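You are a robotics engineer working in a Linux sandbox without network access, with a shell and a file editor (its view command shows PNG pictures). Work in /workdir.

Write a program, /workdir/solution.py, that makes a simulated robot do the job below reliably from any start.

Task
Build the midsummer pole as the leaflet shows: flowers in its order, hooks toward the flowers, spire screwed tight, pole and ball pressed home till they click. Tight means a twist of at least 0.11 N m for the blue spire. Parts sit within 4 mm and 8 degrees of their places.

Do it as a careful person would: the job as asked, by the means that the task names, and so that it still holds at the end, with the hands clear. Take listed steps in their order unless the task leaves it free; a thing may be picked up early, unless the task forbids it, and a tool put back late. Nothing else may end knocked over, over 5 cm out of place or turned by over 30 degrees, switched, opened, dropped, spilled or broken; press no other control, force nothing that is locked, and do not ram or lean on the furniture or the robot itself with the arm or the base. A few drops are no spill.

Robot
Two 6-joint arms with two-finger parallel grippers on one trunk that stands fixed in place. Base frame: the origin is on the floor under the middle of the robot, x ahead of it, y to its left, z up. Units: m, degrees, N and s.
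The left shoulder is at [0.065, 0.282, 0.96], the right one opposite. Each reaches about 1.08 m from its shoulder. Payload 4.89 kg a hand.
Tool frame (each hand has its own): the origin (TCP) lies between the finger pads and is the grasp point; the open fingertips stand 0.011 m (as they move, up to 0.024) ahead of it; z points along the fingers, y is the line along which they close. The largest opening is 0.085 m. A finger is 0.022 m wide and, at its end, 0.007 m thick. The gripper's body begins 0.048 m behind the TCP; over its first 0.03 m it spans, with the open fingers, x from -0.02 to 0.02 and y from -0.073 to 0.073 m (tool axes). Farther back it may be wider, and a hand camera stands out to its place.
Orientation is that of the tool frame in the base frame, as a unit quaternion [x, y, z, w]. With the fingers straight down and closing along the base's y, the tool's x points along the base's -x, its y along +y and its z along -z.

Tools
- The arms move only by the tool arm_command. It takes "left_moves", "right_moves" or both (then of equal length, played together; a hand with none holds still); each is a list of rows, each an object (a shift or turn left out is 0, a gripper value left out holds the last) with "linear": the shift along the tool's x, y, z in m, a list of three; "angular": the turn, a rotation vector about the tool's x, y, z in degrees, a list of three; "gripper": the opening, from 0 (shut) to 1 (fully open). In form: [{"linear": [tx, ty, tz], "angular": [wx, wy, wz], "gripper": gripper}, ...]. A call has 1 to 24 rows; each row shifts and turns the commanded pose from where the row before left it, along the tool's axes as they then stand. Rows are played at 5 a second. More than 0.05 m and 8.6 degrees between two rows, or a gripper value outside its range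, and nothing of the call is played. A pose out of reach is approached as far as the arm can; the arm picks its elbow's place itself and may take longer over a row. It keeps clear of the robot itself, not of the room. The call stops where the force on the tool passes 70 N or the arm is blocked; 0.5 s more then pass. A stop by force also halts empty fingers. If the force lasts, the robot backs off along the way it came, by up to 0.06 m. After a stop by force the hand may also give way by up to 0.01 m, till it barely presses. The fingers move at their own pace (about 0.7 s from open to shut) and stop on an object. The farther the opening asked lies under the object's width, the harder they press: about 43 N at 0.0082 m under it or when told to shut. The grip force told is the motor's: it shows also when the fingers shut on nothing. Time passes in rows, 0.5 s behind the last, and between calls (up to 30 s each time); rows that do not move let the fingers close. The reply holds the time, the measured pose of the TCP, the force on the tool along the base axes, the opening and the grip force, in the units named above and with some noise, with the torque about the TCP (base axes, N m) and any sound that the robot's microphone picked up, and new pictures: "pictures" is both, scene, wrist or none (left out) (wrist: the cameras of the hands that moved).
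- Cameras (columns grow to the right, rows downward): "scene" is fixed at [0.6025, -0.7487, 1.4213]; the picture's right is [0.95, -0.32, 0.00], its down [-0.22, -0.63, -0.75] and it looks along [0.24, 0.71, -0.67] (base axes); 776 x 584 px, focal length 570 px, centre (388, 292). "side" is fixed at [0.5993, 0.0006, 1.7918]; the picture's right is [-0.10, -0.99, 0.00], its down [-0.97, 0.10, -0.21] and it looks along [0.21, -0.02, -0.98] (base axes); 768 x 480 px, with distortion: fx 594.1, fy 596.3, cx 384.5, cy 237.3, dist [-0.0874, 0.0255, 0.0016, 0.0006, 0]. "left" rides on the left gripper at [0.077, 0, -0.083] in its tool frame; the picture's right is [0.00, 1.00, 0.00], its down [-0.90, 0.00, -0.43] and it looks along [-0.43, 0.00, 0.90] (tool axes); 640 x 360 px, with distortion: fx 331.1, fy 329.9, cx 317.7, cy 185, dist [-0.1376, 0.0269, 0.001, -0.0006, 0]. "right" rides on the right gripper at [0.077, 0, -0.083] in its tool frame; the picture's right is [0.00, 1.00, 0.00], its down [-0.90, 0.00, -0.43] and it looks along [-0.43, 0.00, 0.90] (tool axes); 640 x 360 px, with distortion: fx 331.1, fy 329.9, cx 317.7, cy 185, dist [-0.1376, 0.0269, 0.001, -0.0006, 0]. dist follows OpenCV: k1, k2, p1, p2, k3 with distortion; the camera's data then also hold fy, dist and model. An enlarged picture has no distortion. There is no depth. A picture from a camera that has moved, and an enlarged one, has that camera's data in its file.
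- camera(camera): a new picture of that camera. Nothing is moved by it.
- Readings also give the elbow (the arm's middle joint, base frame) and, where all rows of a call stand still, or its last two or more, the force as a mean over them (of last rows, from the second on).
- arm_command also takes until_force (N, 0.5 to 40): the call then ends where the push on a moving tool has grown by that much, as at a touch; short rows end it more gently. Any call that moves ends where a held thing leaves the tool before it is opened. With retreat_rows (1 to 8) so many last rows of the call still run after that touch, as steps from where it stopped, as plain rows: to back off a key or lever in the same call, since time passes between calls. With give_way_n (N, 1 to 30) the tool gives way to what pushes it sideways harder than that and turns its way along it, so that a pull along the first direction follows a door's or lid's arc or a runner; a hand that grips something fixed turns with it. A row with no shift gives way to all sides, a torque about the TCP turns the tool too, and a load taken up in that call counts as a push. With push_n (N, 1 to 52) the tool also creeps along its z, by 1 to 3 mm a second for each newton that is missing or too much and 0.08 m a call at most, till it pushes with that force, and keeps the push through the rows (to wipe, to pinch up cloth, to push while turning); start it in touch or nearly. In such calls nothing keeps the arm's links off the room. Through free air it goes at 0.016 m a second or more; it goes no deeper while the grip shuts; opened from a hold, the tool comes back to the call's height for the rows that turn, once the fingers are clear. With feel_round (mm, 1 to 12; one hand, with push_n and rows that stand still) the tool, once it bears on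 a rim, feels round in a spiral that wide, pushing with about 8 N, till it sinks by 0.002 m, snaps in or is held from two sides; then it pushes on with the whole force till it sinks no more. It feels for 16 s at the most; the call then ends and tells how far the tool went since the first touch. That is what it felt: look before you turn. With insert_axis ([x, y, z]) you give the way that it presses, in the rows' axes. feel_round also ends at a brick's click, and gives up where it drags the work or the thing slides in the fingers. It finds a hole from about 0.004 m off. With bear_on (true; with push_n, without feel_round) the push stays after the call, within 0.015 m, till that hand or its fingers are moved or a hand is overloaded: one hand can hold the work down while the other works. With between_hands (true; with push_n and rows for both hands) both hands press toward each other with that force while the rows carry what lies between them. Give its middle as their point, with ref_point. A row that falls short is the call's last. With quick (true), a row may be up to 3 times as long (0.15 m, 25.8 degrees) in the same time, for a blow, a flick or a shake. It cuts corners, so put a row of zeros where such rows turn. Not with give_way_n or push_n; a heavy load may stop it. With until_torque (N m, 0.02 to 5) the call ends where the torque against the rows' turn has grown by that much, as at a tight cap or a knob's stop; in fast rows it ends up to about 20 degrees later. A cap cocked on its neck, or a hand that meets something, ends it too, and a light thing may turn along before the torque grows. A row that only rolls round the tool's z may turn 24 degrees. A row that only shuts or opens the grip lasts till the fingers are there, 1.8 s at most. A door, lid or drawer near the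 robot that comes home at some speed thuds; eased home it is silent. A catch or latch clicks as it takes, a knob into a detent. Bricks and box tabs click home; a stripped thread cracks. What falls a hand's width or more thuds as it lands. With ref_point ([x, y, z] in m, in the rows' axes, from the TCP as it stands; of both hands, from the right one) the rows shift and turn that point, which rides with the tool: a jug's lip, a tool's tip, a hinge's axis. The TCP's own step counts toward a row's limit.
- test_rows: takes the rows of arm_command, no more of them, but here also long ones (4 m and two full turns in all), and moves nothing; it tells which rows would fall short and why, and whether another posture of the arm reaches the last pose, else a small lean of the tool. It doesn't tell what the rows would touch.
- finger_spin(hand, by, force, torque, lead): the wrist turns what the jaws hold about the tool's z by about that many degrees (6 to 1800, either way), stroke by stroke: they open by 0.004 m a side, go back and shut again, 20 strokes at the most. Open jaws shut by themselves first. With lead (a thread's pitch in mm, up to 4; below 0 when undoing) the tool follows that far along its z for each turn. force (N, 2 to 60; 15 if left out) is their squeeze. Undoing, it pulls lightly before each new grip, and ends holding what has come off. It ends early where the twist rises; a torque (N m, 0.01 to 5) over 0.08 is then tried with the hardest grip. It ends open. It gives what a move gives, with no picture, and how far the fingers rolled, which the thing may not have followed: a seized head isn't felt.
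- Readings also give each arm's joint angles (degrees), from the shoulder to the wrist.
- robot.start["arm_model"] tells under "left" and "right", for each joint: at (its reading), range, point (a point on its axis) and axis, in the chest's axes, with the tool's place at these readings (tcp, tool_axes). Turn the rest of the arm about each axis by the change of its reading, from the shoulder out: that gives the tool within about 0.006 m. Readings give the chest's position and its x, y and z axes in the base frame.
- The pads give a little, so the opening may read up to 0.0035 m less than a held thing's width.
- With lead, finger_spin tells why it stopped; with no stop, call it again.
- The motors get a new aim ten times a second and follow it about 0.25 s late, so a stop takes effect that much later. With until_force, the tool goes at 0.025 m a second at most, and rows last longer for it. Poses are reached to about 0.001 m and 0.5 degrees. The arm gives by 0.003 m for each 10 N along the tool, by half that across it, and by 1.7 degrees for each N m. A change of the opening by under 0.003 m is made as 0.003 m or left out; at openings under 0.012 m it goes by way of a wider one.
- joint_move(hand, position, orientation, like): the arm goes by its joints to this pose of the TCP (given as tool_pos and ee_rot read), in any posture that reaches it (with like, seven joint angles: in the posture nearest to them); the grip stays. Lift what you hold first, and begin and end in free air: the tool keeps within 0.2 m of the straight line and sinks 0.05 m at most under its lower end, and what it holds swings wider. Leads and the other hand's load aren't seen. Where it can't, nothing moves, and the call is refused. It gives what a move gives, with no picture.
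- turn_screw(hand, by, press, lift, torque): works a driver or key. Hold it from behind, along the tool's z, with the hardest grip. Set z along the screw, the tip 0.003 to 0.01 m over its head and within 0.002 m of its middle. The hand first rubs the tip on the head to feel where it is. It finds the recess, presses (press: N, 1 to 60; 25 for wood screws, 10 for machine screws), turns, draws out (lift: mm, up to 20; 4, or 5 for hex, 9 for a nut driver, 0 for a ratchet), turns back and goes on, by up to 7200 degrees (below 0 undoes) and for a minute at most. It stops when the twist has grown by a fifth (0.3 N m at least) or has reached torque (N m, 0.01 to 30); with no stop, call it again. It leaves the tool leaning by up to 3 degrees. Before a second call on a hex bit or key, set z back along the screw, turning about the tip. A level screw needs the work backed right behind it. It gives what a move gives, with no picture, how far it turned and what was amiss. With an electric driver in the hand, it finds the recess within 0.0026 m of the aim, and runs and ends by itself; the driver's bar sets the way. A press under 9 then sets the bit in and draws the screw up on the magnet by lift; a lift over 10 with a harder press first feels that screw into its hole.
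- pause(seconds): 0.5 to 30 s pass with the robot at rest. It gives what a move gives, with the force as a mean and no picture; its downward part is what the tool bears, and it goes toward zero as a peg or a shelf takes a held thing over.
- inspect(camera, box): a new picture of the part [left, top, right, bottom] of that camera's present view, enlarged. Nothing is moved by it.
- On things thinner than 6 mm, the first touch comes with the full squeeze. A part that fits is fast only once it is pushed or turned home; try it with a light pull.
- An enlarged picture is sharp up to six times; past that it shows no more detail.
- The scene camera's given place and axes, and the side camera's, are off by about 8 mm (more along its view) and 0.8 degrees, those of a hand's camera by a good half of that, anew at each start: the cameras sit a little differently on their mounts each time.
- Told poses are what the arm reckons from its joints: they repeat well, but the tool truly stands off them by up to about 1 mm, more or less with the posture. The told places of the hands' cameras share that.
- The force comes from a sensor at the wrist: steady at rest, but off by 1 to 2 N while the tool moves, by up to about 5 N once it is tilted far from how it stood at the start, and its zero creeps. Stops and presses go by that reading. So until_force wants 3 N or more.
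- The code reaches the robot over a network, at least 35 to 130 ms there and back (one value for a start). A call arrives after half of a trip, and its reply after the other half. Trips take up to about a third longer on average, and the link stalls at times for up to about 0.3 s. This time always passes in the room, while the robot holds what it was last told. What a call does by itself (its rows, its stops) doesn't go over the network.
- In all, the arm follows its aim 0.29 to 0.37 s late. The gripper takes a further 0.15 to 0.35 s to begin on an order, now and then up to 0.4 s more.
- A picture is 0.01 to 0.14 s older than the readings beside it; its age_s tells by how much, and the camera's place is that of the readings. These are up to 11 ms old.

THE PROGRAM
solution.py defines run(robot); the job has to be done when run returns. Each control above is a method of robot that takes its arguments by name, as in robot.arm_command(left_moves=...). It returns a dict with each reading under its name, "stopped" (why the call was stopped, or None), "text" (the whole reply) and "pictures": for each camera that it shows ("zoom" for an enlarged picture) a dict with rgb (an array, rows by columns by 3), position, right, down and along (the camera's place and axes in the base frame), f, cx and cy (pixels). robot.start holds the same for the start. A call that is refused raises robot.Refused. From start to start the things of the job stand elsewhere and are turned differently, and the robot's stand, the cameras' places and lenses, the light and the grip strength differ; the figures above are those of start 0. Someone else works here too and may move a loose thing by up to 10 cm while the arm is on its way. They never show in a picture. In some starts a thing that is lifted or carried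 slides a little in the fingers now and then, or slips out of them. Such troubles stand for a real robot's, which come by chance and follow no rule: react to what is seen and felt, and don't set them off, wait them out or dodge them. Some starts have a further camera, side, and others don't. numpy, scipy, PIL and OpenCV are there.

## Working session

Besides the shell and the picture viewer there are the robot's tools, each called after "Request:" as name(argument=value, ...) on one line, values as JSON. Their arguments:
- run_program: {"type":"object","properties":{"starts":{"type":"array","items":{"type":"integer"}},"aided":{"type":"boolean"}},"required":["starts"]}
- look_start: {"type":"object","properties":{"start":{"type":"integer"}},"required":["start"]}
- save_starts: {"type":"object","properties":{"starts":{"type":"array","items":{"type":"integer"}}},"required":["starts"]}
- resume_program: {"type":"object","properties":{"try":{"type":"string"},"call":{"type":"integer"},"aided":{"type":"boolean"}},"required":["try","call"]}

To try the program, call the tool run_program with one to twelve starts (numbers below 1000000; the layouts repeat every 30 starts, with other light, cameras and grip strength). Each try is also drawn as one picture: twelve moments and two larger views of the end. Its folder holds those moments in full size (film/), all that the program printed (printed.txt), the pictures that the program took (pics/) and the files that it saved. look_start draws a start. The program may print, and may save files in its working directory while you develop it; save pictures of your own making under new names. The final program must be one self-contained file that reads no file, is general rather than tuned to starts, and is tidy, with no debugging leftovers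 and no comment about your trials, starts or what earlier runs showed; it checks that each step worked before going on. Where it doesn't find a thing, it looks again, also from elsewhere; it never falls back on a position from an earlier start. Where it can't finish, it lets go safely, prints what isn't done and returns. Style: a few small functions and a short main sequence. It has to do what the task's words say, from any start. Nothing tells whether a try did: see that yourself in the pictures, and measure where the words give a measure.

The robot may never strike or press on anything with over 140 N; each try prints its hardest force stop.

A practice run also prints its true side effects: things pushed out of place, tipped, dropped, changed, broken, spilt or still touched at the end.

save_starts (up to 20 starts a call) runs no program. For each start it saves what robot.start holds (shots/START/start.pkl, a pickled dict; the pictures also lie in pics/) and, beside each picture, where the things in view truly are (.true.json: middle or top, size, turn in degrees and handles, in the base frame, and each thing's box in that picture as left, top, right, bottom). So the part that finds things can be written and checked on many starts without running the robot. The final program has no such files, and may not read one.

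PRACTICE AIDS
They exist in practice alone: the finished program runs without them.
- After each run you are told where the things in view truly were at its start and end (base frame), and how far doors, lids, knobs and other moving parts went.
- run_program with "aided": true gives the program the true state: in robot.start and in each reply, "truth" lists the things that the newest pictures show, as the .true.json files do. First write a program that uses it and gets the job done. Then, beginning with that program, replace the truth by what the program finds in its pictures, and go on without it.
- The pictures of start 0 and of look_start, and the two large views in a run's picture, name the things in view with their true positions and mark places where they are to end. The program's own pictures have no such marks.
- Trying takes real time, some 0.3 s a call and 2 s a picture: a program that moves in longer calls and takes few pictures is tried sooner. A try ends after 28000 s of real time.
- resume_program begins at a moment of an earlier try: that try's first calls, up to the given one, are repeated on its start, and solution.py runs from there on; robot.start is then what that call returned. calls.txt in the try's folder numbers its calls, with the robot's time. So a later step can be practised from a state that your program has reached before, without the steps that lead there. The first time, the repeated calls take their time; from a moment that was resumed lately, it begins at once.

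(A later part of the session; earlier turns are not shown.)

```bash
cd /workdir; sed -n 330,700p solution.py
```

```text
class View:
    """One enlarged picture, sorted into colours."""

    def __init__(self, picture, mount, grey, distance):
        self.told, self.f = camera_pose(picture), picture['f']
        self.pose = self.told @ mount
        self.centre = np.array([picture['cx'], picture['cy']])
        self.pixel = distance / self.f
        rgb = cv2.GaussianBlur(picture['rgb'].astype(np.float32), (0, 0), 0.8)
        plain = (rgb.min(2) > .75 * rgb.max(2)) & (rgb.max(2) > 70)
        self.grey = np.median(rgb[plain], 0) if grey is None else grey
        self.rgb = rgb / self.grey
        self.hue, self.saturation, self.brightness = cv2.split(cv2.cvtColor(self.rgb, cv2.COLOR_RGB2HSV))
        self.masks = {'gripper': np.float32((self.brightness < .45) & (self.saturation < .25))}

    def flattened(self, image, operation, size):
        """The image without its dark or bright spots that are smaller than size (mm)."""
        width = int(min(size * MM / self.pixel, 200)) | 1
        return cv2.morphologyEx(image, operation, np.ones((width, width)))

    def mask(self, colour):
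        if colour not in self.masks:
            if colour == 'hole':
                inside = ((self.brightness < .8 * self.flattened(self.brightness, cv2.MORPH_CLOSE, 30))
                          & (self.mask('green') + self.mask('gripper') > 0))
            elif colour == 'bright':
                whiteness = self.rgb.min(2)
                inside = (whiteness > 1.1 * self.flattened(whiteness, cv2.MORPH_OPEN, 36)) & (self.mask('white') > 0)
            else:
                first, last, dull, vivid, dark = COLOURS[colour]
                inside = (((self.hue - first) % 360 <= last - first) & (self.brightness >= dark)
                          & (self.saturation >= dull) & (self.saturation <= vivid))
            self.masks[colour] = np.float32(inside)
        return self.masks[colour]

    def project(self, points, pose=np.eye(4)):
        seen = apply(inv(self.pose) @ pose, points)
        return seen[..., :2] / np.maximum(seen[..., 2:], .02) * self.f + self.centre


def outline(shape, pose, view):
    """The shape's outline in a view, by colour: points in the shape's frame, and outward normals."""
    cover = np.zeros(view.hue.shape, np.uint8)
    rims = {}
    for colour, cloud in shape:
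        pixels = view.project(cloud, pose)
        ring = cv2.convexHull(np.float32(pixels), returnPoints=False)[:, 0]
        ring = np.r_[ring, ring[0]]
        sides = np.diff(pixels[ring], axis=0)
        way = np.r_[0, np.cumsum(norm(sides, axis=1))]
        marks = np.linspace(0, way[-1], int(np.clip(way[-1] * view.pixel / (1.5 * MM), 16, 200)), False)
        along = sides[np.searchsorted(way, marks, 'right') - 1]
        points = np.stack([np.interp(marks, way, cloud[ring, k]) for k in range(3)], 1)
        normals = along[:, ::-1] * (1, -1) / norm(along, axis=1)[:, None]
        rims.setdefault(colour, []).append(np.c_[points, normals])
        if colour not in MARKS:
            cv2.fillConvexPoly(cover, np.int32(pixels[ring] * 16), 1, shift=4)
    for colour, rim in rims.items():
        points, normals = np.hsplit(np.vstack(rim), [3])
        beyond = np.rint(view.project(points, pose) + 2 * normals).astype(int)
        keep = ((beyond >= 4) & (beyond < np.array(cover.shape[::-1]) - 4)).all(1)
        if colour not in MARKS:
            keep[keep] = cover[beyond[keep, 1], beyond[keep, 0]] == 0
        if keep.any():
            yield colour, points[keep], normals[keep]


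def edges(shape, pose, view, span):
    """Looks across the outline, up to span (m) either way, for an edge with the right colour inside.

    Gives the outline's points, their normals, the pixels of their edges, and the number of
    points that the gripper does not hide.
    """
    found, looked = [np.zeros((0, 7))], 0
    step = max(span / view.pixel / 8, .6)
    places = np.arange(-9, 10)
    for colour, points, normals in outline(shape, pose, view):
        pixels = view.project(points, pose)
        lines = pixels[:, None] + np.arange(-11.5, 12)[:, None] * step * normals[:, None]
        rgb = sample(view.rgb, lines)
        inside, hidden, tone = (uniform_filter1d(values, 3, axis=1)[:, 1:-1] for values in (
            sample(view.mask(colour), lines), sample(view.mask('gripper'), lines, 1), np.log(rgb + .1)))
        change = tone[:, 3:] - tone[:, :-3]
        contrast = norm(change - .7 * change.mean(2, keepdims=True), axis=2)    # shading counts for less than tint
        strength = inside[:, :-3] * (1 - .5 * inside[:, 3:]) * contrast / (contrast + .1)
        best = np.argmax(strength - .015 * np.abs(places), 1)
        rows = np.arange(len(best))
        near = best[:, None] + np.arange(5)
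        steepness = np.sum(np.diff(rgb, axis=1) ** 2, 2)[rows[:, None], near] ** 2 + 1e-12
        offset = np.average(near - 11, 1, steepness) * step
        sharp = strength[rows, best] > .22
        if colour != 'hole':
            sharp &= hidden[rows, best + 3] < .6
            looked -= np.sum((hidden[:, 12] > .5) & ~sharp)
        looked += len(rows)
        found.append(np.c_[points, normals, pixels + offset[:, None] * normals][sharp])
    return *np.hsplit(np.vstack(found), [3, 5]), looked


def misses(pose, view, points, normals, pixels):
    """How far (m) the outline stands off the edges, and how that changes with the pose."""
    local = inv(view.pose) @ pose
    seen = apply(local, points)
    flat = seen[:, :2] / seen[:, 2:]
    miss = np.sum((flat - (pixels - view.centre) / view.f) * normals, 1) * seen[:, 2]
    slope = np.c_[normals, -np.sum(normals * flat, 1)] @ local[:3, :3]
    return miss, np.c_[slope, np.cross(points, slope)]


@dataclass
class Match:
    """A fitted pose. For each view: the outline points that match, those looked for, and its drift."""
    pose: np.ndarray = None
    matched: np.ndarray = 0
    looked: np.ndarray = 0
    drifts: list = ()

    @property
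    def share(self):
        return np.sum(self.matched) / (np.sum(self.looked) + 10)


def fit(shape, guess, views, frame, freedom, spans=(8, 8, 5, 3, 2, 1.2, 1.2), drift=0):
    """Moves the shape onto its edges in the views.

    freedom tells how far it may stray from the guess along and about the frame's axes (mm, degrees),
    drift how far each view may see it sideways of where the others do (mm).
    """
    spread = np.r_[np.multiply(freedom[:3], MM), np.radians(freedom[3:]), [drift * MM] * 2 * len(views)]
    stiffness = 1 / np.maximum(spread, 1e-6) ** 2
    shape = [(colour, apply(inv(frame) @ guess, cloud)) for colour, cloud in shape]
    pose, sideways, drifts = frame, np.zeros((len(views), 2)), [np.eye(4)] * len(views)
    for span in np.multiply(spans, MM):
        points, normals, pixels, looked = zip(*(edges(shape, own @ pose, view, span) for view, own in zip(views, drifts)))
        for _ in range(2):
            each, slopes = zip(*map(misses, drifts @ pose, views, points, normals, pixels))
            miss, slope = np.concatenate(each), np.c_[np.vstack(slopes), block_diag(*normals)]
            weight = 1 / (1 + (3 * miss / span) ** 2) ** 2 / MM ** 2
            pull = slope.T @ (weight * miss) + stiffness * np.r_[as_six(inv(frame) @ pose), sideways.ravel()]
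            step = -np.linalg.solve(slope.T * weight @ slope + np.diag(stiffness), pull)
            pose, sideways = pose @ nudge(step[:6]), sideways + step[6:].reshape(-1, 2)
            drifts = [shift(*view.pose[:3, :2] @ way) for view, way in zip(views, sideways)]
    matched = [np.sum(np.abs(miss) < max(.7 * MM, 1.2 * view.pixel)) for miss, view in zip(each, views)]
    return Match(pose @ inv(frame) @ guess, matched, looked, drifts)


def best_of(matches):
    return max(matches, key=lambda match: match.share, default=Match())


def refit(shape, guess, views, frame, freedom, jumps, drift=0):
    """The best of a close fit at the guess and of wider ones that start from these jumps of the frame."""
    return best_of([fit(shape, guess, views, frame, freedom, (3, 3, 2, 1.2, 1.2), drift)]
                   + [fit(shape, frame @ jump @ inv(frame) @ guess, views, frame @ jump, freedom, drift=drift)
                      for jump in jumps])


def fit_resting(kind, guess, views):
    """Fits a part that rests on something, by sliding and turning it there."""
    freedom = (15, 15, 0, 0, 0, 30 * bool(kind.symmetry or guess[2, 2] < .99))
    angles = range(0, kind.symmetry, 20) if 0 < kind.symmetry <= 90 else (0,)
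    return best_of(fit(kind.shape, guess @ turn('z', angle), views, shift(*kind.middle(guess)), freedom,
                       (14, 9, 6, 3, 2, 1.2, 1.2)) for angle in angles)


def fit_freely(kind, guess, views):
    """Fits a part that may lean or perch, from views of several sides."""
    return refit(kind.shape, guess, views, shift(*kind.middle(guess)), (10, 10, 10, 15, 15, 15),
                 [shift(z=rise * MM) for rise in (-6, 0, 6, 12)])


CELL = 3
GRID = block(range(540, 1180, CELL), range(-640, 640, CELL), (0,)).reshape(214, -1, 3)


def occupancy(colour, z, views):
    """For each cell of the grid at the level z, the share of the views that show the colour there."""
    pixels = [view.project(GRID + (0, 0, z)) for view in views]
    votes = sum(sample(view.mask(colour), spots) for view, spots in zip(views, pixels))
    voters = sum(1 - sample(view.mask('gripper'), spots, 1) for view, spots in zip(views, pixels))
    return votes / (voters + 2)


def guesses(kind, rest, views, mask):
    """Poses at which the section of the part's body fills a patch of the mask, with none of it around."""
    z = kind.middle(rest)[2]
    filled = occupancy(mask, z, views)
    body = apply(rest, kind.filling(kind.shape[0][0]))
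    section = body[np.abs(body[:, 2] - z) < 4 * MM]
    radius = int(norm(section[:, :2], axis=1).max() / MM / CELL)
    margin = 3 + radius // 8
    half = radius + margin + 2
    period = kind.symmetry if rest[2, 2] > .99 else 360
    width, length = sorted(np.ptp(section[:, :2], axis=0))
    long = length > 1.7 * width and period >= 180
    yaws, scores = range(0, 180, 6) if long else (0,), []
    for yaw in yaws:
        inner = np.zeros((2 * half + 1,) * 2, np.float32)
        inner[tuple(np.rint(apply(turn('z', yaw), section)[:, :2].T / MM / CELL + half).astype(int))] = 1
        inner = cv2.morphologyEx(inner, cv2.MORPH_CLOSE, np.ones((3, 3)))
        outer = cv2.dilate(inner, np.ones((2 * margin + 1,) * 2)) - inner
        scores.append(cv2.filter2D(filled, -1, inner / inner.sum() - outer / outer.sum()))
    score, yaw = np.max(scores, 0), np.take(yaws, np.argmax(scores, 0))
    peaks = (score == cv2.dilate(score, np.ones((13, 13)))) & (score > max(.3 * score.max(), .05))
    centre = shift(*section.mean(0)[:2])
    for k in np.argsort(-score[peaks])[:16]:
        for extra in range(0, 360, 180 if long else 30) if period == 360 else (0,):
            yield shift(*GRID[peaks][k]) @ turn('z', yaw[peaks][k]) @ centre @ turn('z', extra) @ inv(centre) @ rest


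def search(kind, views, rests=(), possible=lambda pose: True):
    """Places where the views may show such a part, standing as supplied or in one of the rests; the best first."""
    colour = kind.shape[0][0]
    masks = {'white': ['bright'], 'green': ['green', 'hole'][:1 + bool(rests)]}.get(colour, [colour])
    matches = [fit_resting(kind, guess, views) for rest in (kind.supplied, *rests) for mask in masks
               for guess in guesses(kind, rest, views, mask) if possible(guess)]
    return sorted((match for match in matches if possible(match.pose)), key=lambda match: -match.share)


def calibrate(foot, views_by_arm):
    """Finds how the cameras truly sit on their hands from views of the foot; gives the mounts and the foot's pose."""
    spread = np.r_[np.tile([4 * MM] * 3 + [np.radians(.5)] * 3, 2), 1, 1, 1]
    views = sum(views_by_arm, [])

    def unpack(values):
        mounts = [nudge(six) for six in values[:12].reshape(2, 6)]
        for mount, own in zip(mounts, views_by_arm):
            for view in own:
                view.pose = view.told @ mount
        return mounts, foot @ nudge(np.r_[values[12:14], 0, 0, 0, values[14]])

    def errors(values):
        pose = unpack(values)[1]
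        return np.concatenate([misses(pose, view, *seen[:3])[0] / MM for view, seen in zip(views, found)]
                              + [2 * values / spread])

    values = np.zeros(15)
    for span in (14, 14, 8, 4, 2, 1.5):
        pose = unpack(values)[1]
        found = [edges(FOOT.shape, pose, view, span * MM) for view in views]
        values = least_squares(errors, values, x_scale=MM, loss='cauchy', f_scale=span / 4).x
    return unpack(values)


# ---------------------------------------------------------------- arms

REACH = 0.812               # longest way from shoulder to wrist that is used
STANDOFF = shift(z=-.06)    # from where a hand comes to a grip, and to where it draws back


@cache
def gripper_boxes(opening):
    """The gripper as boxes in the tool frame (lowest and highest corner), for an opening in mm."""
    half, tip = opening / 2, fingertips(max(opening - 12, 0))
    finger = [((-11, half, tip - 8), (11, half + 7, tip)), ((-11, half, tip - 37), (11, half + 12.5, tip - 8)),
              ((-14, half, -48), (14, half + 24, tip - 37))]
    other = [((a[0], -b[1], a[2]), (b[0], -a[1], b[2])) for a, b in finger]
    body = [((-20, -73, -85), (20, 73, -48)), ((-56, -73, -300), (45, 73, -85)), ((45, -22, -124), (104, 22, -90))]
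    return np.array(finger + other + body) * MM


def gap(points, pose, boxes):
    """The least distance from boxes that ride on the pose to the points; the table, being well known, counts less."""
    local = apply(inv(pose), points)
    local = local[((local > boxes.min((0, 1)) - .03) & (local < boxes.max((0, 1)) + .03)).all(1), None]
    lowest = pose[2, 3] + (boxes * pose[2, :3]).min(1).sum(1).min()
    return min(np.maximum(boxes[:, 0] - local, local - boxes[:, 1]).max(2).min(initial=.03), lowest - TABLE + 4 * MM
               if lowest > TABLE - MM else -1)


class Arm:
    """One arm with its hand and its camera."""

    def __init__(self, robot, side):
        self.robot, self.side, self.outward = robot, side, 1 if side == 'left' else -1
        self.read(robot.start)
        self.heard = ''
        self.home = shift(.58, .36 * self.outward, 1.06) @ aim(-20 * self.outward, 20)
        self.lens = robot.start['pictures'][side]
        self.camera = inv(self.pose) @ camera_pose(self.lens)
        self.mount, self.grey = np.eye(4), None
        self.part = self.grip = self.hold = None    # what it holds, how, and the tool's pose in that part's frame

    @property
    def holding(self):
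        return self.part is not None and 1 < self.opening < self.grip.width + 4

    def read(self, reply):
        self.pose = shift(*reply[f'{self.side}_tool_pos'])
        self.pose[:3, :3] = Rotation.from_quat(reply[f'{self.side}_ee_rot']).as_matrix()
        self.opening = reply[f'{self.side}_opening'] / MM
        self.force, self.twist = np.array(reply[f'{self.side}_ft_force']), reply[f'{self.side}_ft_torque'][2]

    def follow(self, poses, opening=None, **options):
        """Plays the poses as rows; tells whether nothing stopped it."""
        steps = [as_six(inv(before) @ pose) for before, pose in zip([self.pose] + poses, poses)]
        rows = [{'linear': step[:3].tolist(), 'angular': np.degrees(step[3:]).tolist()} for step in steps]
        if opening is not None:
            rows[0]['gripper'] = opening / 85
        for first in range(0, len(rows), 24):
            reply = self.robot.arm_command(**{f'{self.side}_moves': rows[first:first + 24]}, **options)
            self.read(reply)
            self.heard += reply['text'].partition('heard')[2]
            if reply['stopped']:
                return False
        return True

    def move(self, target, bulge=(0, 0, 0), **options):
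        return self.follow(route(self.pose, target, bulge, 28 if self.part else 45) + [target], **options)

    def set_fingers(self, opening):
        self.follow([self.pose], opening)

    def eye_on(self, point, distance, azimuth, tilt):
        """The tool pose from which the camera looks at the point."""
        return shift(*point) @ aim(azimuth, tilt) @ shift(*-apply(self.camera, (0, 0, distance)))

    def view(self, point, height):
        """An enlarged picture of the point that is at least so high (m) there, if the lens allows."""
        seen = apply(inv(self.pose @ self.camera), point)
        size = np.array(self.lens['rgb'].shape[1::-1])
        half = size / 2 * min(height / seen[2] * self.lens['f'] / size[1], 1)
        centre = np.clip(seen[:2] / seen[2] * self.lens['f'] + (self.lens['cx'], self.lens['cy']), half, size - half)
        reply = self.robot.inspect(camera=self.side, box=[round(edge) for edge in (*centre - half, *centre + half)])
        view = View(reply['pictures']['zoom'], self.mount, self.grey, seen[2])
        self.grey = view.grey
        return view

    def posture(self, pose):
        """For a tool pose: the way from shoulder to wrist, the last joint's angle, and points along the arm."""
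        along = pose[:3, 2]
        hand = pose[:3, 3] - .242 * along
        shoulder = np.array([.06, .42 * self.outward, .96])
        way = hand - shoulder
        pan = np.arctan2(way[1], way[0]) + self.outward * np.arcsin(min(.133 / norm(way[:2]), 1))
        across = np.array([-np.sin(pan), np.cos(pan), 0])
        link = np.cross(along, across) / norm(np.cross(along, across))
        wrist = hand - .1 * link + .133 * self.outward * across
        points = [*np.linspace(pose[:3, 3], hand, 4), hand - .1 * link, *np.linspace(wrist, shoulder, 6)[:3]]
        return norm(wrist - shoulder), heading((-link @ pose[:3, 0], link @ pose[:3, 1])), np.array(points)

    def strain(self, pose):
        """How awkward a tool pose is; over 100 if the arm cannot take it."""
        stretch, roll, points = self.posture(pose)
        sideways = abs(pose[:3, 2] @ (points[5] - points[4])) > .12     # the wrist's axes would fall in line
        impossible = stretch > REACH or abs(roll) > 160 or sideways or points[4, 2] < TABLE + .08
        return abs(roll) / 60 + 100 * max(stretch - .77, 0) + 100 * impossible

    def room(self, pose, opening, points):
        """How far gripper and wrist stand from the points."""
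        wrist = cdist(self.posture(pose)[2][4:7], points[points[:, 2] > TABLE + .1]).min(initial=1) - .07
        return min(gap(points, pose, gripper_boxes(round(opening))), wrist)


# ---------------------------------------------------------------- the bench

# Points looked at from above: x, y (both for the left hand), azimuth and tilt. Later rounds look from elsewhere.
LOOKOUTS = [((.84, .27, -45, 6), (.98, .27, 0, 8), (.77, .20, 0, -12)),
            ((.72, .08, 10, -12), (.90, .42, -20, 10), (.88, .02, -70, 15))]
CALIBRATION = ((-20, 8), (15, 30), (-60, 40))     # azimuths and tilts from which the foot is looked at
ELBOW_ROOM = .17    # least distance between the two arms' middle lines


class Bench:
    """The two arms, the parts, and what is known about where they are."""

    def __init__(self, robot):
        self.arms = [Arm(robot, 'left'), Arm(robot, 'right')]
        self.foot, self.parts = leaflet()
        self.racks = [Part('rack', kind) for kind in RACKS]
```

```bash
cd /workdir; sed -n 700,1218p solution.py
```

```text
    def other(self, arm):
        return self.arms[arm is self.arms[0]]

    def obstacles(self, without=None):
        absent = [without] + [arm.part for arm in self.arms]
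        return np.vstack([apply(part.pose, part.kind.solid) for part in [self.foot] + self.racks + self.parts
                          if part.pose is not None and part not in absent] or [np.zeros((0, 3))])

    def spacing(self, arm, pose):
        """How far the arm is from the other one when its tool has that pose."""
        other = self.other(arm)
        return cdist(arm.posture(pose)[2], other.posture(other.pose)[2]).min()

    def clear_way(self, arm, target, opening):
        """The bulge of the shortest way to the target that is in reach and keeps clear of things."""
        points = self.obstacles()

        def room(pose):
            free = min(arm.room(pose, opening, points), self.spacing(arm, pose) - ELBOW_ROOM + .025)
            if not arm.part:
                return free
            load = np.array([[arm.part.kind.solid.min(0), arm.part.kind.solid.max(0)]])
            return min(free, gap(points, pose @ inv(arm.hold), load))

        ends = [(end[:3, 3], room(end) - 2 * MM) for end in (arm.pose, target)]
        options = []
        for back, rise in sorted(product((0, .1, .2, .3), (0, .05, .1, .16, .24, .32)), key=norm):
            fault = 0
            for pose in route(arm.pose, target, (-back, 0, rise))[:-1]:
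                wanted = min(.025, *(free + .1 * norm(pose[:3, 3] - end) for end, free in ends))
                fault += max(wanted - room(pose), 0) + .01 * (arm.strain(pose) > 100)
            options.append((fault, (-back, 0, rise)))
            if not fault:
                break
        return min(options)[1]

    def travel(self, arm, target, opening=None):
        """Moves a hand through free air, after sending the other hand home if it is in the way."""
        other = self.other(arm)
        if min(self.spacing(arm, pose) for pose in route(arm.pose, target)) < ELBOW_ROOM and not other.part:
            other.move(other.home, self.clear_way(other, other.home, other.opening))
        if not arm.move(target, self.clear_way(arm, target, opening or arm.opening), opening=opening):
            raise Mishap(f'the {arm.side} arm was stopped on its way')

    def look(self, arm, point, distance, azimuth, tilt, height=1):
        """A picture of the point; the hand leans more or keeps farther off where it has to."""
        points = self.obstacles()
        poses = [arm.eye_on(point, distance + farther, azimuth * arm.outward, tilt + more)
                 for more, farther in product((0, 15, 30), (0, .06, .12))]
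        self.travel(arm, min(poses, key=lambda pose: arm.strain(pose) > 100 or arm.room(pose, 85, points) < .02))
        return arm.view(point, height)

    def overviews(self):
        """Yields rounds of pictures of the whole table."""
        for lookouts in LOOKOUTS:
            yield [self.look(arm, (x, y * arm.outward - .04, TABLE), .45, azimuth, tilt)
                   for arm in self.arms for x, y, azimuth, tilt in lookouts]

    def vacancy(self, kind):
        """A test of whether such a part, at some pose, would rest on something without being in it."""
        tree = cKDTree(self.obstacles())

        def vacant(pose):
            body = apply(pose, kind.solid)
            below = (*kind.middle(pose)[:2], body[:, 2].min())
            borne = below[2] < TABLE + .012 or tree.query(below)[0] < 6 * MM
            return borne and np.mean(tree.query(body, distance_upper_bound=4 * MM)[0] < 1) < .4
        return vacant

    def take_stock(self, views):
        """Finds the racks and the loose parts that stand as supplied, the surest first."""
        loose = self.racks + [part for part in self.parts if not part.placed]
        for part in loose:
            part.found = None
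        matches = [(kind, match) for kind in dict.fromkeys(part.kind for part in loose)
                   for match in search(kind, views, possible=self.vacancy(kind)) if match.share > .38]
        for kind, match in sorted(matches, key=lambda pair: -pair[1].share):
            part = next((part for part in loose if part.kind is kind and part.found is None), None)
            taken = [other.kind.middle(other.found) for other in loose[len(RACKS):] if other.found is not None]
            if part and self.vacancy(kind)(match.pose) and (kind in RACKS or apart(kind.middle(match.pose), taken, .045)):
                part.found = match.pose

    def examine(self, kind, spot):
        """Looks at the spot from three sides for such a part, which may lean any way."""
        arm, vacant = self.arms[int(spot[1] < self.foot.pose[1, 3])], self.vacancy(kind)
        views = [self.look(arm, spot, .24, azimuth, tilt, .06 + np.ptp(kind.solid, axis=0).max())
                 for azimuth, tilt in ((-55, 20), (0, -5), (45, 15))]
        leads = search(kind, views, kind.resting({*kind.lies, *range(0, 181, 30)}, (0, 11, 24)),
                       lambda pose: norm(kind.middle(pose) - spot) < .05 and vacant(pose))
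        matches = [fit_freely(kind, lead.pose, views) for lead in leads[:10]]
        return best_of(match for match in matches if vacant(match.pose))

    def find(self, part):
        """Looks for a part that is not where it was: it may lie any way up on the table, the foot or a rack."""
        kind, spots = part.kind, []
        for views in self.overviews():
            self.take_stock(views)
            part.found = None
            leads = search(kind, views, kind.resting((0, *kind.lies), (0, 24)), self.vacancy(kind))
            best, most = Match(), len(spots) + 6
            for spot in (kind.middle(lead.pose) for lead in leads if lead.share > .17):
                if best.share < .62 and len(spots) < most and apart(spot, spots, .03):
                    best = best_of([best, self.examine(kind, spot)])
                    spots.append(spot)
            if best.share > .45:
                part.found = best.pose
                return
        raise Mishap(f'the {part.name} is not found')

    def find_foot(self, views):
        """Looks for the foot anew, near where it was."""
        before = self.foot.pose
        match = best_of([fit_resting(FOOT, before, views)]
                        + search(FOOT, views, possible=lambda pose: close(pose, before, 150, 60)))
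        if match.share > .2:
            self.foot.found = match.pose

    def survey(self):
        """Calibrates the cameras on the foot, then finds the parts."""
        for views in self.overviews():
            foot = best_of(match for view in views for match in search(FOOT, [view]))
            if foot.share > .3:
                break
        else:
            raise Mishap('the foot is not found')
        closer = [[self.look(arm, apply(foot.pose, (-.02, 0, .024)), .32, azimuth, tilt, .22)
                   for azimuth, tilt in CALIBRATION] for arm in self.arms]
        guess = max(foot.pose, foot.pose @ shift(-.04) @ turn('z', 180),
                    key=lambda pose: sum(fit_resting(FOOT, pose, [view]).share for view in sum(closer, [])))
        mounts, self.foot.found = calibrate(guess, [closer[0] + views[:3], closer[1] + views[3:]])
        for arm, mount in zip(self.arms, mounts):
            arm.mount = mount
        self.take_stock(views)


# ---------------------------------------------------------------- choosing a grip

REGRIPS = 4     # how often a part may be put down on its way


@dataclass
class Plan:
    """How to move a part from where it is."""
    cost: float
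    arm: Arm
    grip: Grip
    take: np.ndarray        # the tool's pose on the part where it is
    hold: np.ndarray        # and where it goes, which may differ by a symmetry of the part
    stopover: np.ndarray    # where it goes, if that is not its seat


def handling(bench, part, pose, ways, rise=45):
    """For each way (an arm and a grip) to hold the part at that pose: what it costs, and the tool's pose on the part."""
    points = np.vstack([bench.obstacles(without=part), apply(pose, part.kind.solid)])
    points = points[norm(points - pose[:3, 3], axis=1) < .45]

    def best(arm, grip):
        options = [(np.inf, None)]
        for hold in part.kind.turns @ grip.pose:
            tool = pose @ hold
            if abs(tool[2, 1]) < .3 and tool[2, 2] < .1:
                strain = max(arm.strain(tool), arm.strain(shift(z=rise * MM) @ tool))
                room = strain < 100 and min(arm.room(at, grip.opening, points) for at in (tool, tool @ STANDOFF)) / MM
                if room >= 1:
                    options.append((strain + 30 * abs(tool[2, 1]) + max(5 - room, 0) ** 2, hold))
        return min(options, key=lambda option: option[0])

    costs, holds = zip(*(best(*way) for way in ways))
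    return np.array(costs), holds


def stopovers(bench, part):
    """Poses in which the part could be put down on the roomiest patches of the table near it."""
    tree = cKDTree(bench.obstacles(without=part)[:, :2])
    spots = sorted(block(range(690, 850, 50), range(-480, 481, 40), (0,)),
                   key=lambda spot: norm((spot - part.pose[:3, 3])[:2]) - 5 * min(tree.query(spot[:2])[0], .1))
    rests = part.kind.resting((0,) * (not part.kind.stands) + part.kind.lies)

    def free(pose):
        body = apply(pose, part.kind.solid)[:, :2]
        return tree.query(body)[0].min() > .015 and body[:, 0].min() > .63 and np.abs(body[:, 1]).max() < .54

    return [pose for rest, yaw in product(rests, range(0, 360, 30))
            for pose in islice(filter(free, (shift(*spot) @ turn('z', yaw) @ rest for spot in spots)), 3)]


def cheapest(bench, part, limit, poses=()):
    """The best plan with grips ranked below the limit: to the seat, or to the first of some stopovers that lead there."""
    ways = [(arm, grip) for arm in bench.arms for grip in part.kind.grips if grip.rank < limit]
    ranks = np.array([grip.rank for _, grip in ways])
    first, takes = handling(bench, part, part.pose, ways)
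    first -= [10 * part.pose[1, 3] * arm.outward for arm, _ in ways]
    direct, holds = handling(bench, part, part.seat, ways, part.kind.depth + 3)
    direct += np.where(ranks < UNFIT, ranks, np.inf)
    goals = [(direct, holds, None)]
    if poses:
        costs, holds = zip(*(handling(bench, part, pose, ways) for pose in poses))
        onward = direct     # what is left to do once the part is held in each way
        for _ in range(REGRIPS):
            by_stopover = costs + np.min(costs + onward, 1, keepdims=True) + ranks / 10 + 15
            onward = np.minimum(direct, by_stopover.min(0))
        goals += zip(by_stopover, holds, poses)
    onward, holds, stopover = min(goals, key=lambda goal: min(first + goal[0]))
    k = np.argmin(first + onward)
    return Plan(first[k] + onward[k], *ways[k], takes[k], holds[k], stopover)


def plan(bench, part):
    """The plainest plan that is good enough."""
    best = cheapest(bench, part, SPARE)
    if best.cost > SPARE:
        best = cheapest(bench, part, UNFIT)
    if best.cost > 40:
        best = cheapest(bench, part, np.inf, stopovers(bench, part))
    if best.cost == np.inf:
        part.found = None
        raise Mishap(f'there is no way to take the {part.name}')
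    return best
# ---------------------------------------------------------------- the steps

TIGHT = .13     # twist (N m) that has to be felt on the spire
GIVE = .4 * MM  # how far a newton bends the arm and the pole
STROKE = (1, 2, 4, 6, 9, *range(12, 69, 4), 70, 71)      # degrees, eased at both ends


def approach(bench, part):
    """Brings a hand before the part and looks closely where it is; gives the plan for it."""
    kind = part.kind
    for _ in range(6):
        if part.found is None:
            bench.find(part)
        first, views = plan(bench, part), []
        arm, ready = first.arm, part.pose @ first.take @ STANDOFF
        if kind is POLE:    # only its square top shows how it is turned
            views = [bench.look(arm, apply(part.pose, (0, 0, .2)), .24, azimuth, 25, .12) for azimuth in (-35, 10)]
        bench.travel(arm, ready, first.grip.opening)
        views.append(arm.view(kind.middle(part.pose), .04 + np.ptp(kind.solid[:, 1:], axis=0).max()))
        match = fit_resting(kind, part.pose, views)
        needed = .3 if norm(kind.middle(match.pose) - kind.middle(part.pose)) < 4 * MM else .55
        part.found = match.pose if match.matched[-1] > needed * (match.looked[-1] + 10) else None
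        if part.found is not None:
            for way in plan(bench, part), first:
                if way.arm is arm and close(ready, part.pose @ way.take @ STANDOFF, 15, 16):
                    return way
    raise Mishap(f'the {part.name} is not seen clearly')


def grasp(bench, part):
    """Closes a hand on the part; gives the plan for it."""
    way = approach(bench, part)
    arm, target = way.arm, part.pose @ way.take
    arm.move(target @ STANDOFF, opening=way.grip.opening)
    arm.move(target, until_force=8)
    arm.part, arm.grip, arm.hold, arm.heard = part, way.grip, way.hold, ''
    if close(arm.pose, target, 3, 3):
        arm.set_fingers(0)
    if abs(arm.opening - way.grip.width) > 4:
        let_go(arm)
        part.found = None
        raise Mishap(f'the fingers missed the {part.name}')
    return way


def check_grip(arm):
    if not arm.holding:
        raise Mishap(f'the {arm.part.name} is not in the hand')


def withdraw(arm):
    """Lifts the held part clear of what it rests on, or off its seat."""
    kind, seat = arm.part.kind, arm.part.seat
    off = kind.middle(arm.pose @ inv(arm.hold)) - kind.middle(seat)
    if norm(off[:2]) > .015 or off[2] < -.015:
        arm.move(shift(z=.045) @ arm.pose)
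    elif arm.move(shift(z=(kind.depth + kind.waits[1]) * MM - off[2]) @ arm.pose, until_force=8):
        arm.move(shift(*-kind.waits[0] * MM * seat[:3, 0]) @ arm.pose, until_force=8)


def let_go(arm):
    arm.set_fingers(min(arm.grip.opening, arm.grip.width + 10))
    arm.part = None
    arm.move(arm.pose @ STANDOFF)


def put_down(bench, arm, pose):
    bench.travel(arm, shift(z=.04) @ pose @ arm.hold)
    check_grip(arm)
    arm.follow(line(arm.pose, (0, 0, -.045), 3), until_force=4)
    arm.part.found = pose
    let_go(arm)


def fetch(bench, part):
    """Gets the part into a hand that can mount it, with a change of grip on the table if need be; gives the arm."""
    for _ in range(REGRIPS + 2):
        way = grasp(bench, part)
        withdraw(way.arm)
        check_grip(way.arm)
        if way.stopover is None:
            return way.arm
        put_down(bench, way.arm, way.stopover)
    raise Mishap(f'there is no grip to mount the {part.name} with')


def watch(bench, arm, part):
    """Sets the other hand's camera on the seat, about square to the working hand."""
    other = bench.other(arm)
    working = heading((part.seat @ arm.hold)[:3, 2])
    azimuth = arm.outward * np.clip(arm.outward * working + 100, 25, 80)
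    spot = apply(part.seat, (0, 0, (part.kind.depth + 15) * MM))
    poses = [other.eye_on(spot, distance, azimuth, tilt) for distance, tilt in product((.33, .38, .45), (42, 52, 62))]
    pose = max(poses, key=lambda pose: min(bench.spacing(other, pose), ELBOW_ROOM) - (other.strain(pose) > 100))
    if not close(other.pose, pose, 20, 8):
        bench.travel(other, pose)


def register(bench, parent, views):
    """Finds the parent, with what is on it, in the views, and trims each view to agree with that."""
    shape = [(colour, apply(inv(parent.pose) @ part.pose, cloud)) for part in [bench.foot] + bench.parts
             if part is parent or part.parent is parent and part.placed for colour, cloud in part.kind.shape]
    freedom = (8, 8, 0, 0, 0, 5 * (parent.kind.symmetry == 360))
    match = refit(shape, parent.pose, views, shift(*parent.pose[:3, 3]), freedom, [np.eye(4)], drift=.7)
    if match.share < .3:
        bench.find_foot([arm.view(bench.foot.pose[:3, 3], 1) for arm in bench.arms])
        raise Mishap(f'the {parent.name} is not where it was')
    if parent.kind in BARS:
        bench.foot.found = shift(*(match.pose - parent.pose)[:3, 3]) @ bench.foot.pose
        parent.settle(match.pose)
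    else:
        bench.foot.found = match.pose @ inv(parent.pose) @ bench.foot.pose
    for view, drift in zip(views, match.drifts):
        view.pose = inv(drift) @ view.pose


def measure(bench, arm, part):
    """Sees the part, in the hand or on its seat, from the working hand and from the side; gives its pose."""
    kind = part.kind

    def expected():
        return arm.pose @ inv(arm.hold) if arm.part else part.seat

    watch(bench, arm, part)
    spot = (apply(part.seat, (0, 0, kind.depth * MM)) + apply(expected(), (0, 0, kind.waist * MM / 2))) / 2
    views = [hand.view(spot, .12 + np.ptp(kind.solid[:, 1]) / 4) for hand in (arm, bench.other(arm))]
    register(bench, part.parent, views)
    guess = expected()
    frame = shift(*kind.middle(guess)) @ turn('z', heading(arm.pose[:3, 2]))
    freedom = (6, 3, 6, 2, 6, 6 * bool(kind.symmetry))
    sags = [shift(z=-sag * MM) for sag in ((0, 7, 14, 21) if arm.part else (0, -7))]
    match = refit(kind.shape, guess, views, frame, freedom, sags)
    if match.share < .25:
        raise Mishap(f'the {part.name} is not seen')
    return match.pose


def align(bench, arm, part):
    """Brings the part before its seat and finds how it sits in the fingers."""
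    kind = part.kind
    waiting = shift(-kind.waits[0] * MM, 0, (kind.depth + kind.waits[1]) * MM)
    for _ in range(4):
        before = part.seat @ waiting @ arm.hold
        bench.travel(arm, before)
        check_grip(arm)
        arm.hold = inv(measure(bench, arm, part)) @ arm.pose
        if close(before, part.seat @ waiting @ arm.hold, 5, 7):
            return
    raise Mishap(f'the {part.name} does not hold still')


def lower(arm, part):
    """Lowers the part onto its seat, feeling for the way in if it catches."""
    kind = part.kind

    def height():
        return (arm.pose @ inv(arm.hold) - part.seat)[2, 3]

    if not arm.move(part.seat @ shift(z=(kind.depth + min(kind.waits[1], 3)) * MM) @ arm.hold, until_force=5):
        raise Mishap(f'the {part.name} met something')
    for _ in range(2):
        slow = min(height() + 1.5 * MM, .024)
        poses = line(arm.pose, (0, 0, -slow), 1.5)
        arm.follow(poses + line(poses[-1], (0, 0, slow - height() - 1.6 * MM), 5), until_force=6)
        check_grip(arm)
        if height() < 5.5 * MM:
            return
        arm.follow([arm.pose] * 3, push_n=6, feel_round=3, insert_axis=(-arm.pose[2, :3]).tolist())
        if height() < 5.5 * MM:
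            return
    raise Mishap(f'the {part.name} does not go in')


def click(arm, part):
    for force in (18, 25, 32):
        if 'snap' not in arm.heard:
            arm.follow(line(arm.pose, (0, 0, -.016), 1), until_force=force)
    if 'snap' not in arm.heard:
        raise Mishap(f'the {part.name} did not click')


def stroke(bench, arm, part):
    """Turns the spire by one stroke; gives the twist that it ends against, or None if the grip is poor."""

    def turned(angles):
        axis = shift(*part.seat[:3, 3])
        return [axis @ turn('z', -angle) @ inv(axis) @ arm.pose for angle in angles]

    def give_way(force):    # the spire pulls the shut fingers toward its true axis
        across = arm.pose[:3, 1] * (1, 1, 0)
        bench.foot.found = shift(*GIVE * (force @ across) * across) @ bench.foot.pose

    start = shift(*part.seat[:3, 3]) @ turn('z', 35 - 20 * arm.outward) @ arm.grip.pose
    arm.move(start)
    if not close(arm.pose, start, 1.2, 2):
        arm.move(start)
    force = arm.force
    arm.set_fingers(0)
    if abs(arm.opening - arm.grip.width) > 2:
        return None
    give_way(arm.force - force)
    stopped = not arm.follow(turned(STROKE), until_torque=.2)
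    if stopped:     # a stop backs off a little
        arm.follow(turned((2.5, 5)))
    force, twist = arm.force, arm.twist
    arm.set_fingers(arm.grip.width + 10)
    give_way(force - arm.force)
    return stopped * (twist - arm.twist)


def screw(bench, arm, part):
    """Turns the spire down until two strokes in a row end against more than the twist asked, and lets go."""
    bench.travel(bench.other(arm), bench.other(arm).home)
    arm.set_fingers(arm.grip.width + 10)
    for _ in range(3):
        twists = [0]
        while len(twists) < 25 and min(twists[-2:]) < TIGHT and (twist := stroke(bench, arm, part)) is not None:
            twists.append(twist)
        let_go(arm)
        bench.find_foot([bench.look(arm, bench.foot.pose[:3, 3], .42, -15, 10)])    # it may have turned along
        part.found = part.seat
        if min(twists[-2:]) >= TIGHT:
            return
        bench.travel(arm, part.seat @ arm.hold @ STANDOFF)
        arm.move(part.seat @ arm.hold, until_force=8)
    let_go(arm)
    part.found = None
    raise Mishap('the spire does not get tight')


def confirm(bench, arm, part):
    """Checks by eye that a part that is only set in, or hung on, sits in its place."""
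    part.found = measure(bench, arm, part)
    joint = shift(z=min(part.kind.waist, part.kind.depth) * MM)
    if not close(part.found @ joint, part.seat @ joint, 4, 7):
        raise Mishap(f'the {part.name} is not in its place')


def mount(bench, part):
    arm = next((arm for arm in bench.arms if arm.part), None) or fetch(bench, part)
    align(bench, arm, part)
    lower(arm, part)
    part.found = part.seat
    if part.kind is SPIRE:
        screw(bench, arm, part)
    elif part.kind.clicks:
        click(arm, part)
        let_go(arm)
    else:
        let_go(arm)
        confirm(bench, arm, part)
    part.settle(part.found)


def install(bench, part):
    """Mounts the part; after a mishap it draws back and tries again."""
    for _ in range(5):
        try:
            return mount(bench, part)
        except Mishap as trouble:
            print(f'Trouble: {trouble}.')
            for arm in bench.arms:
                if arm.holding:
                    withdraw(arm)
                elif arm.part:
                    part.found = part.seat if norm((arm.pose - part.seat)[:2, 3]) < .06 else None
                    let_go(arm)
    raise Mishap(f'the {part.name} could not be mounted')


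def lay_aside(bench, arm):
    """Puts the held part down on a free patch of the table, or else where it came from."""
    for pose in stopovers(bench, arm.part):
        _, (hold,) = handling(bench, arm.part, pose, [(arm, arm.grip)])
        if hold is not None:
            arm.hold = hold
            return put_down(bench, arm, pose)
    put_down(bench, arm, arm.part.found)


def stand_back(bench):
    """Puts down what is still in a hand, and takes both hands clear."""
    for arm in sorted(bench.arms, key=lambda arm: arm.part is None):
        try:
            if arm.part:
                lay_aside(bench, arm)
            bench.travel(arm, arm.home)
        except (Mishap, arm.robot.Refused) as trouble:
            print(f'The {arm.side} hand could not be taken clear: {trouble}.')


def run(robot):
    bench = Bench(robot)
    try:
        bench.survey()
        for part in bench.parts:
            install(bench, part)
    except (Mishap, robot.Refused) as trouble:
        print(f'Stopped: {trouble}. Not done:', ', '.join(part.name for part in bench.parts if not part.placed))
    stand_back(bench)
```

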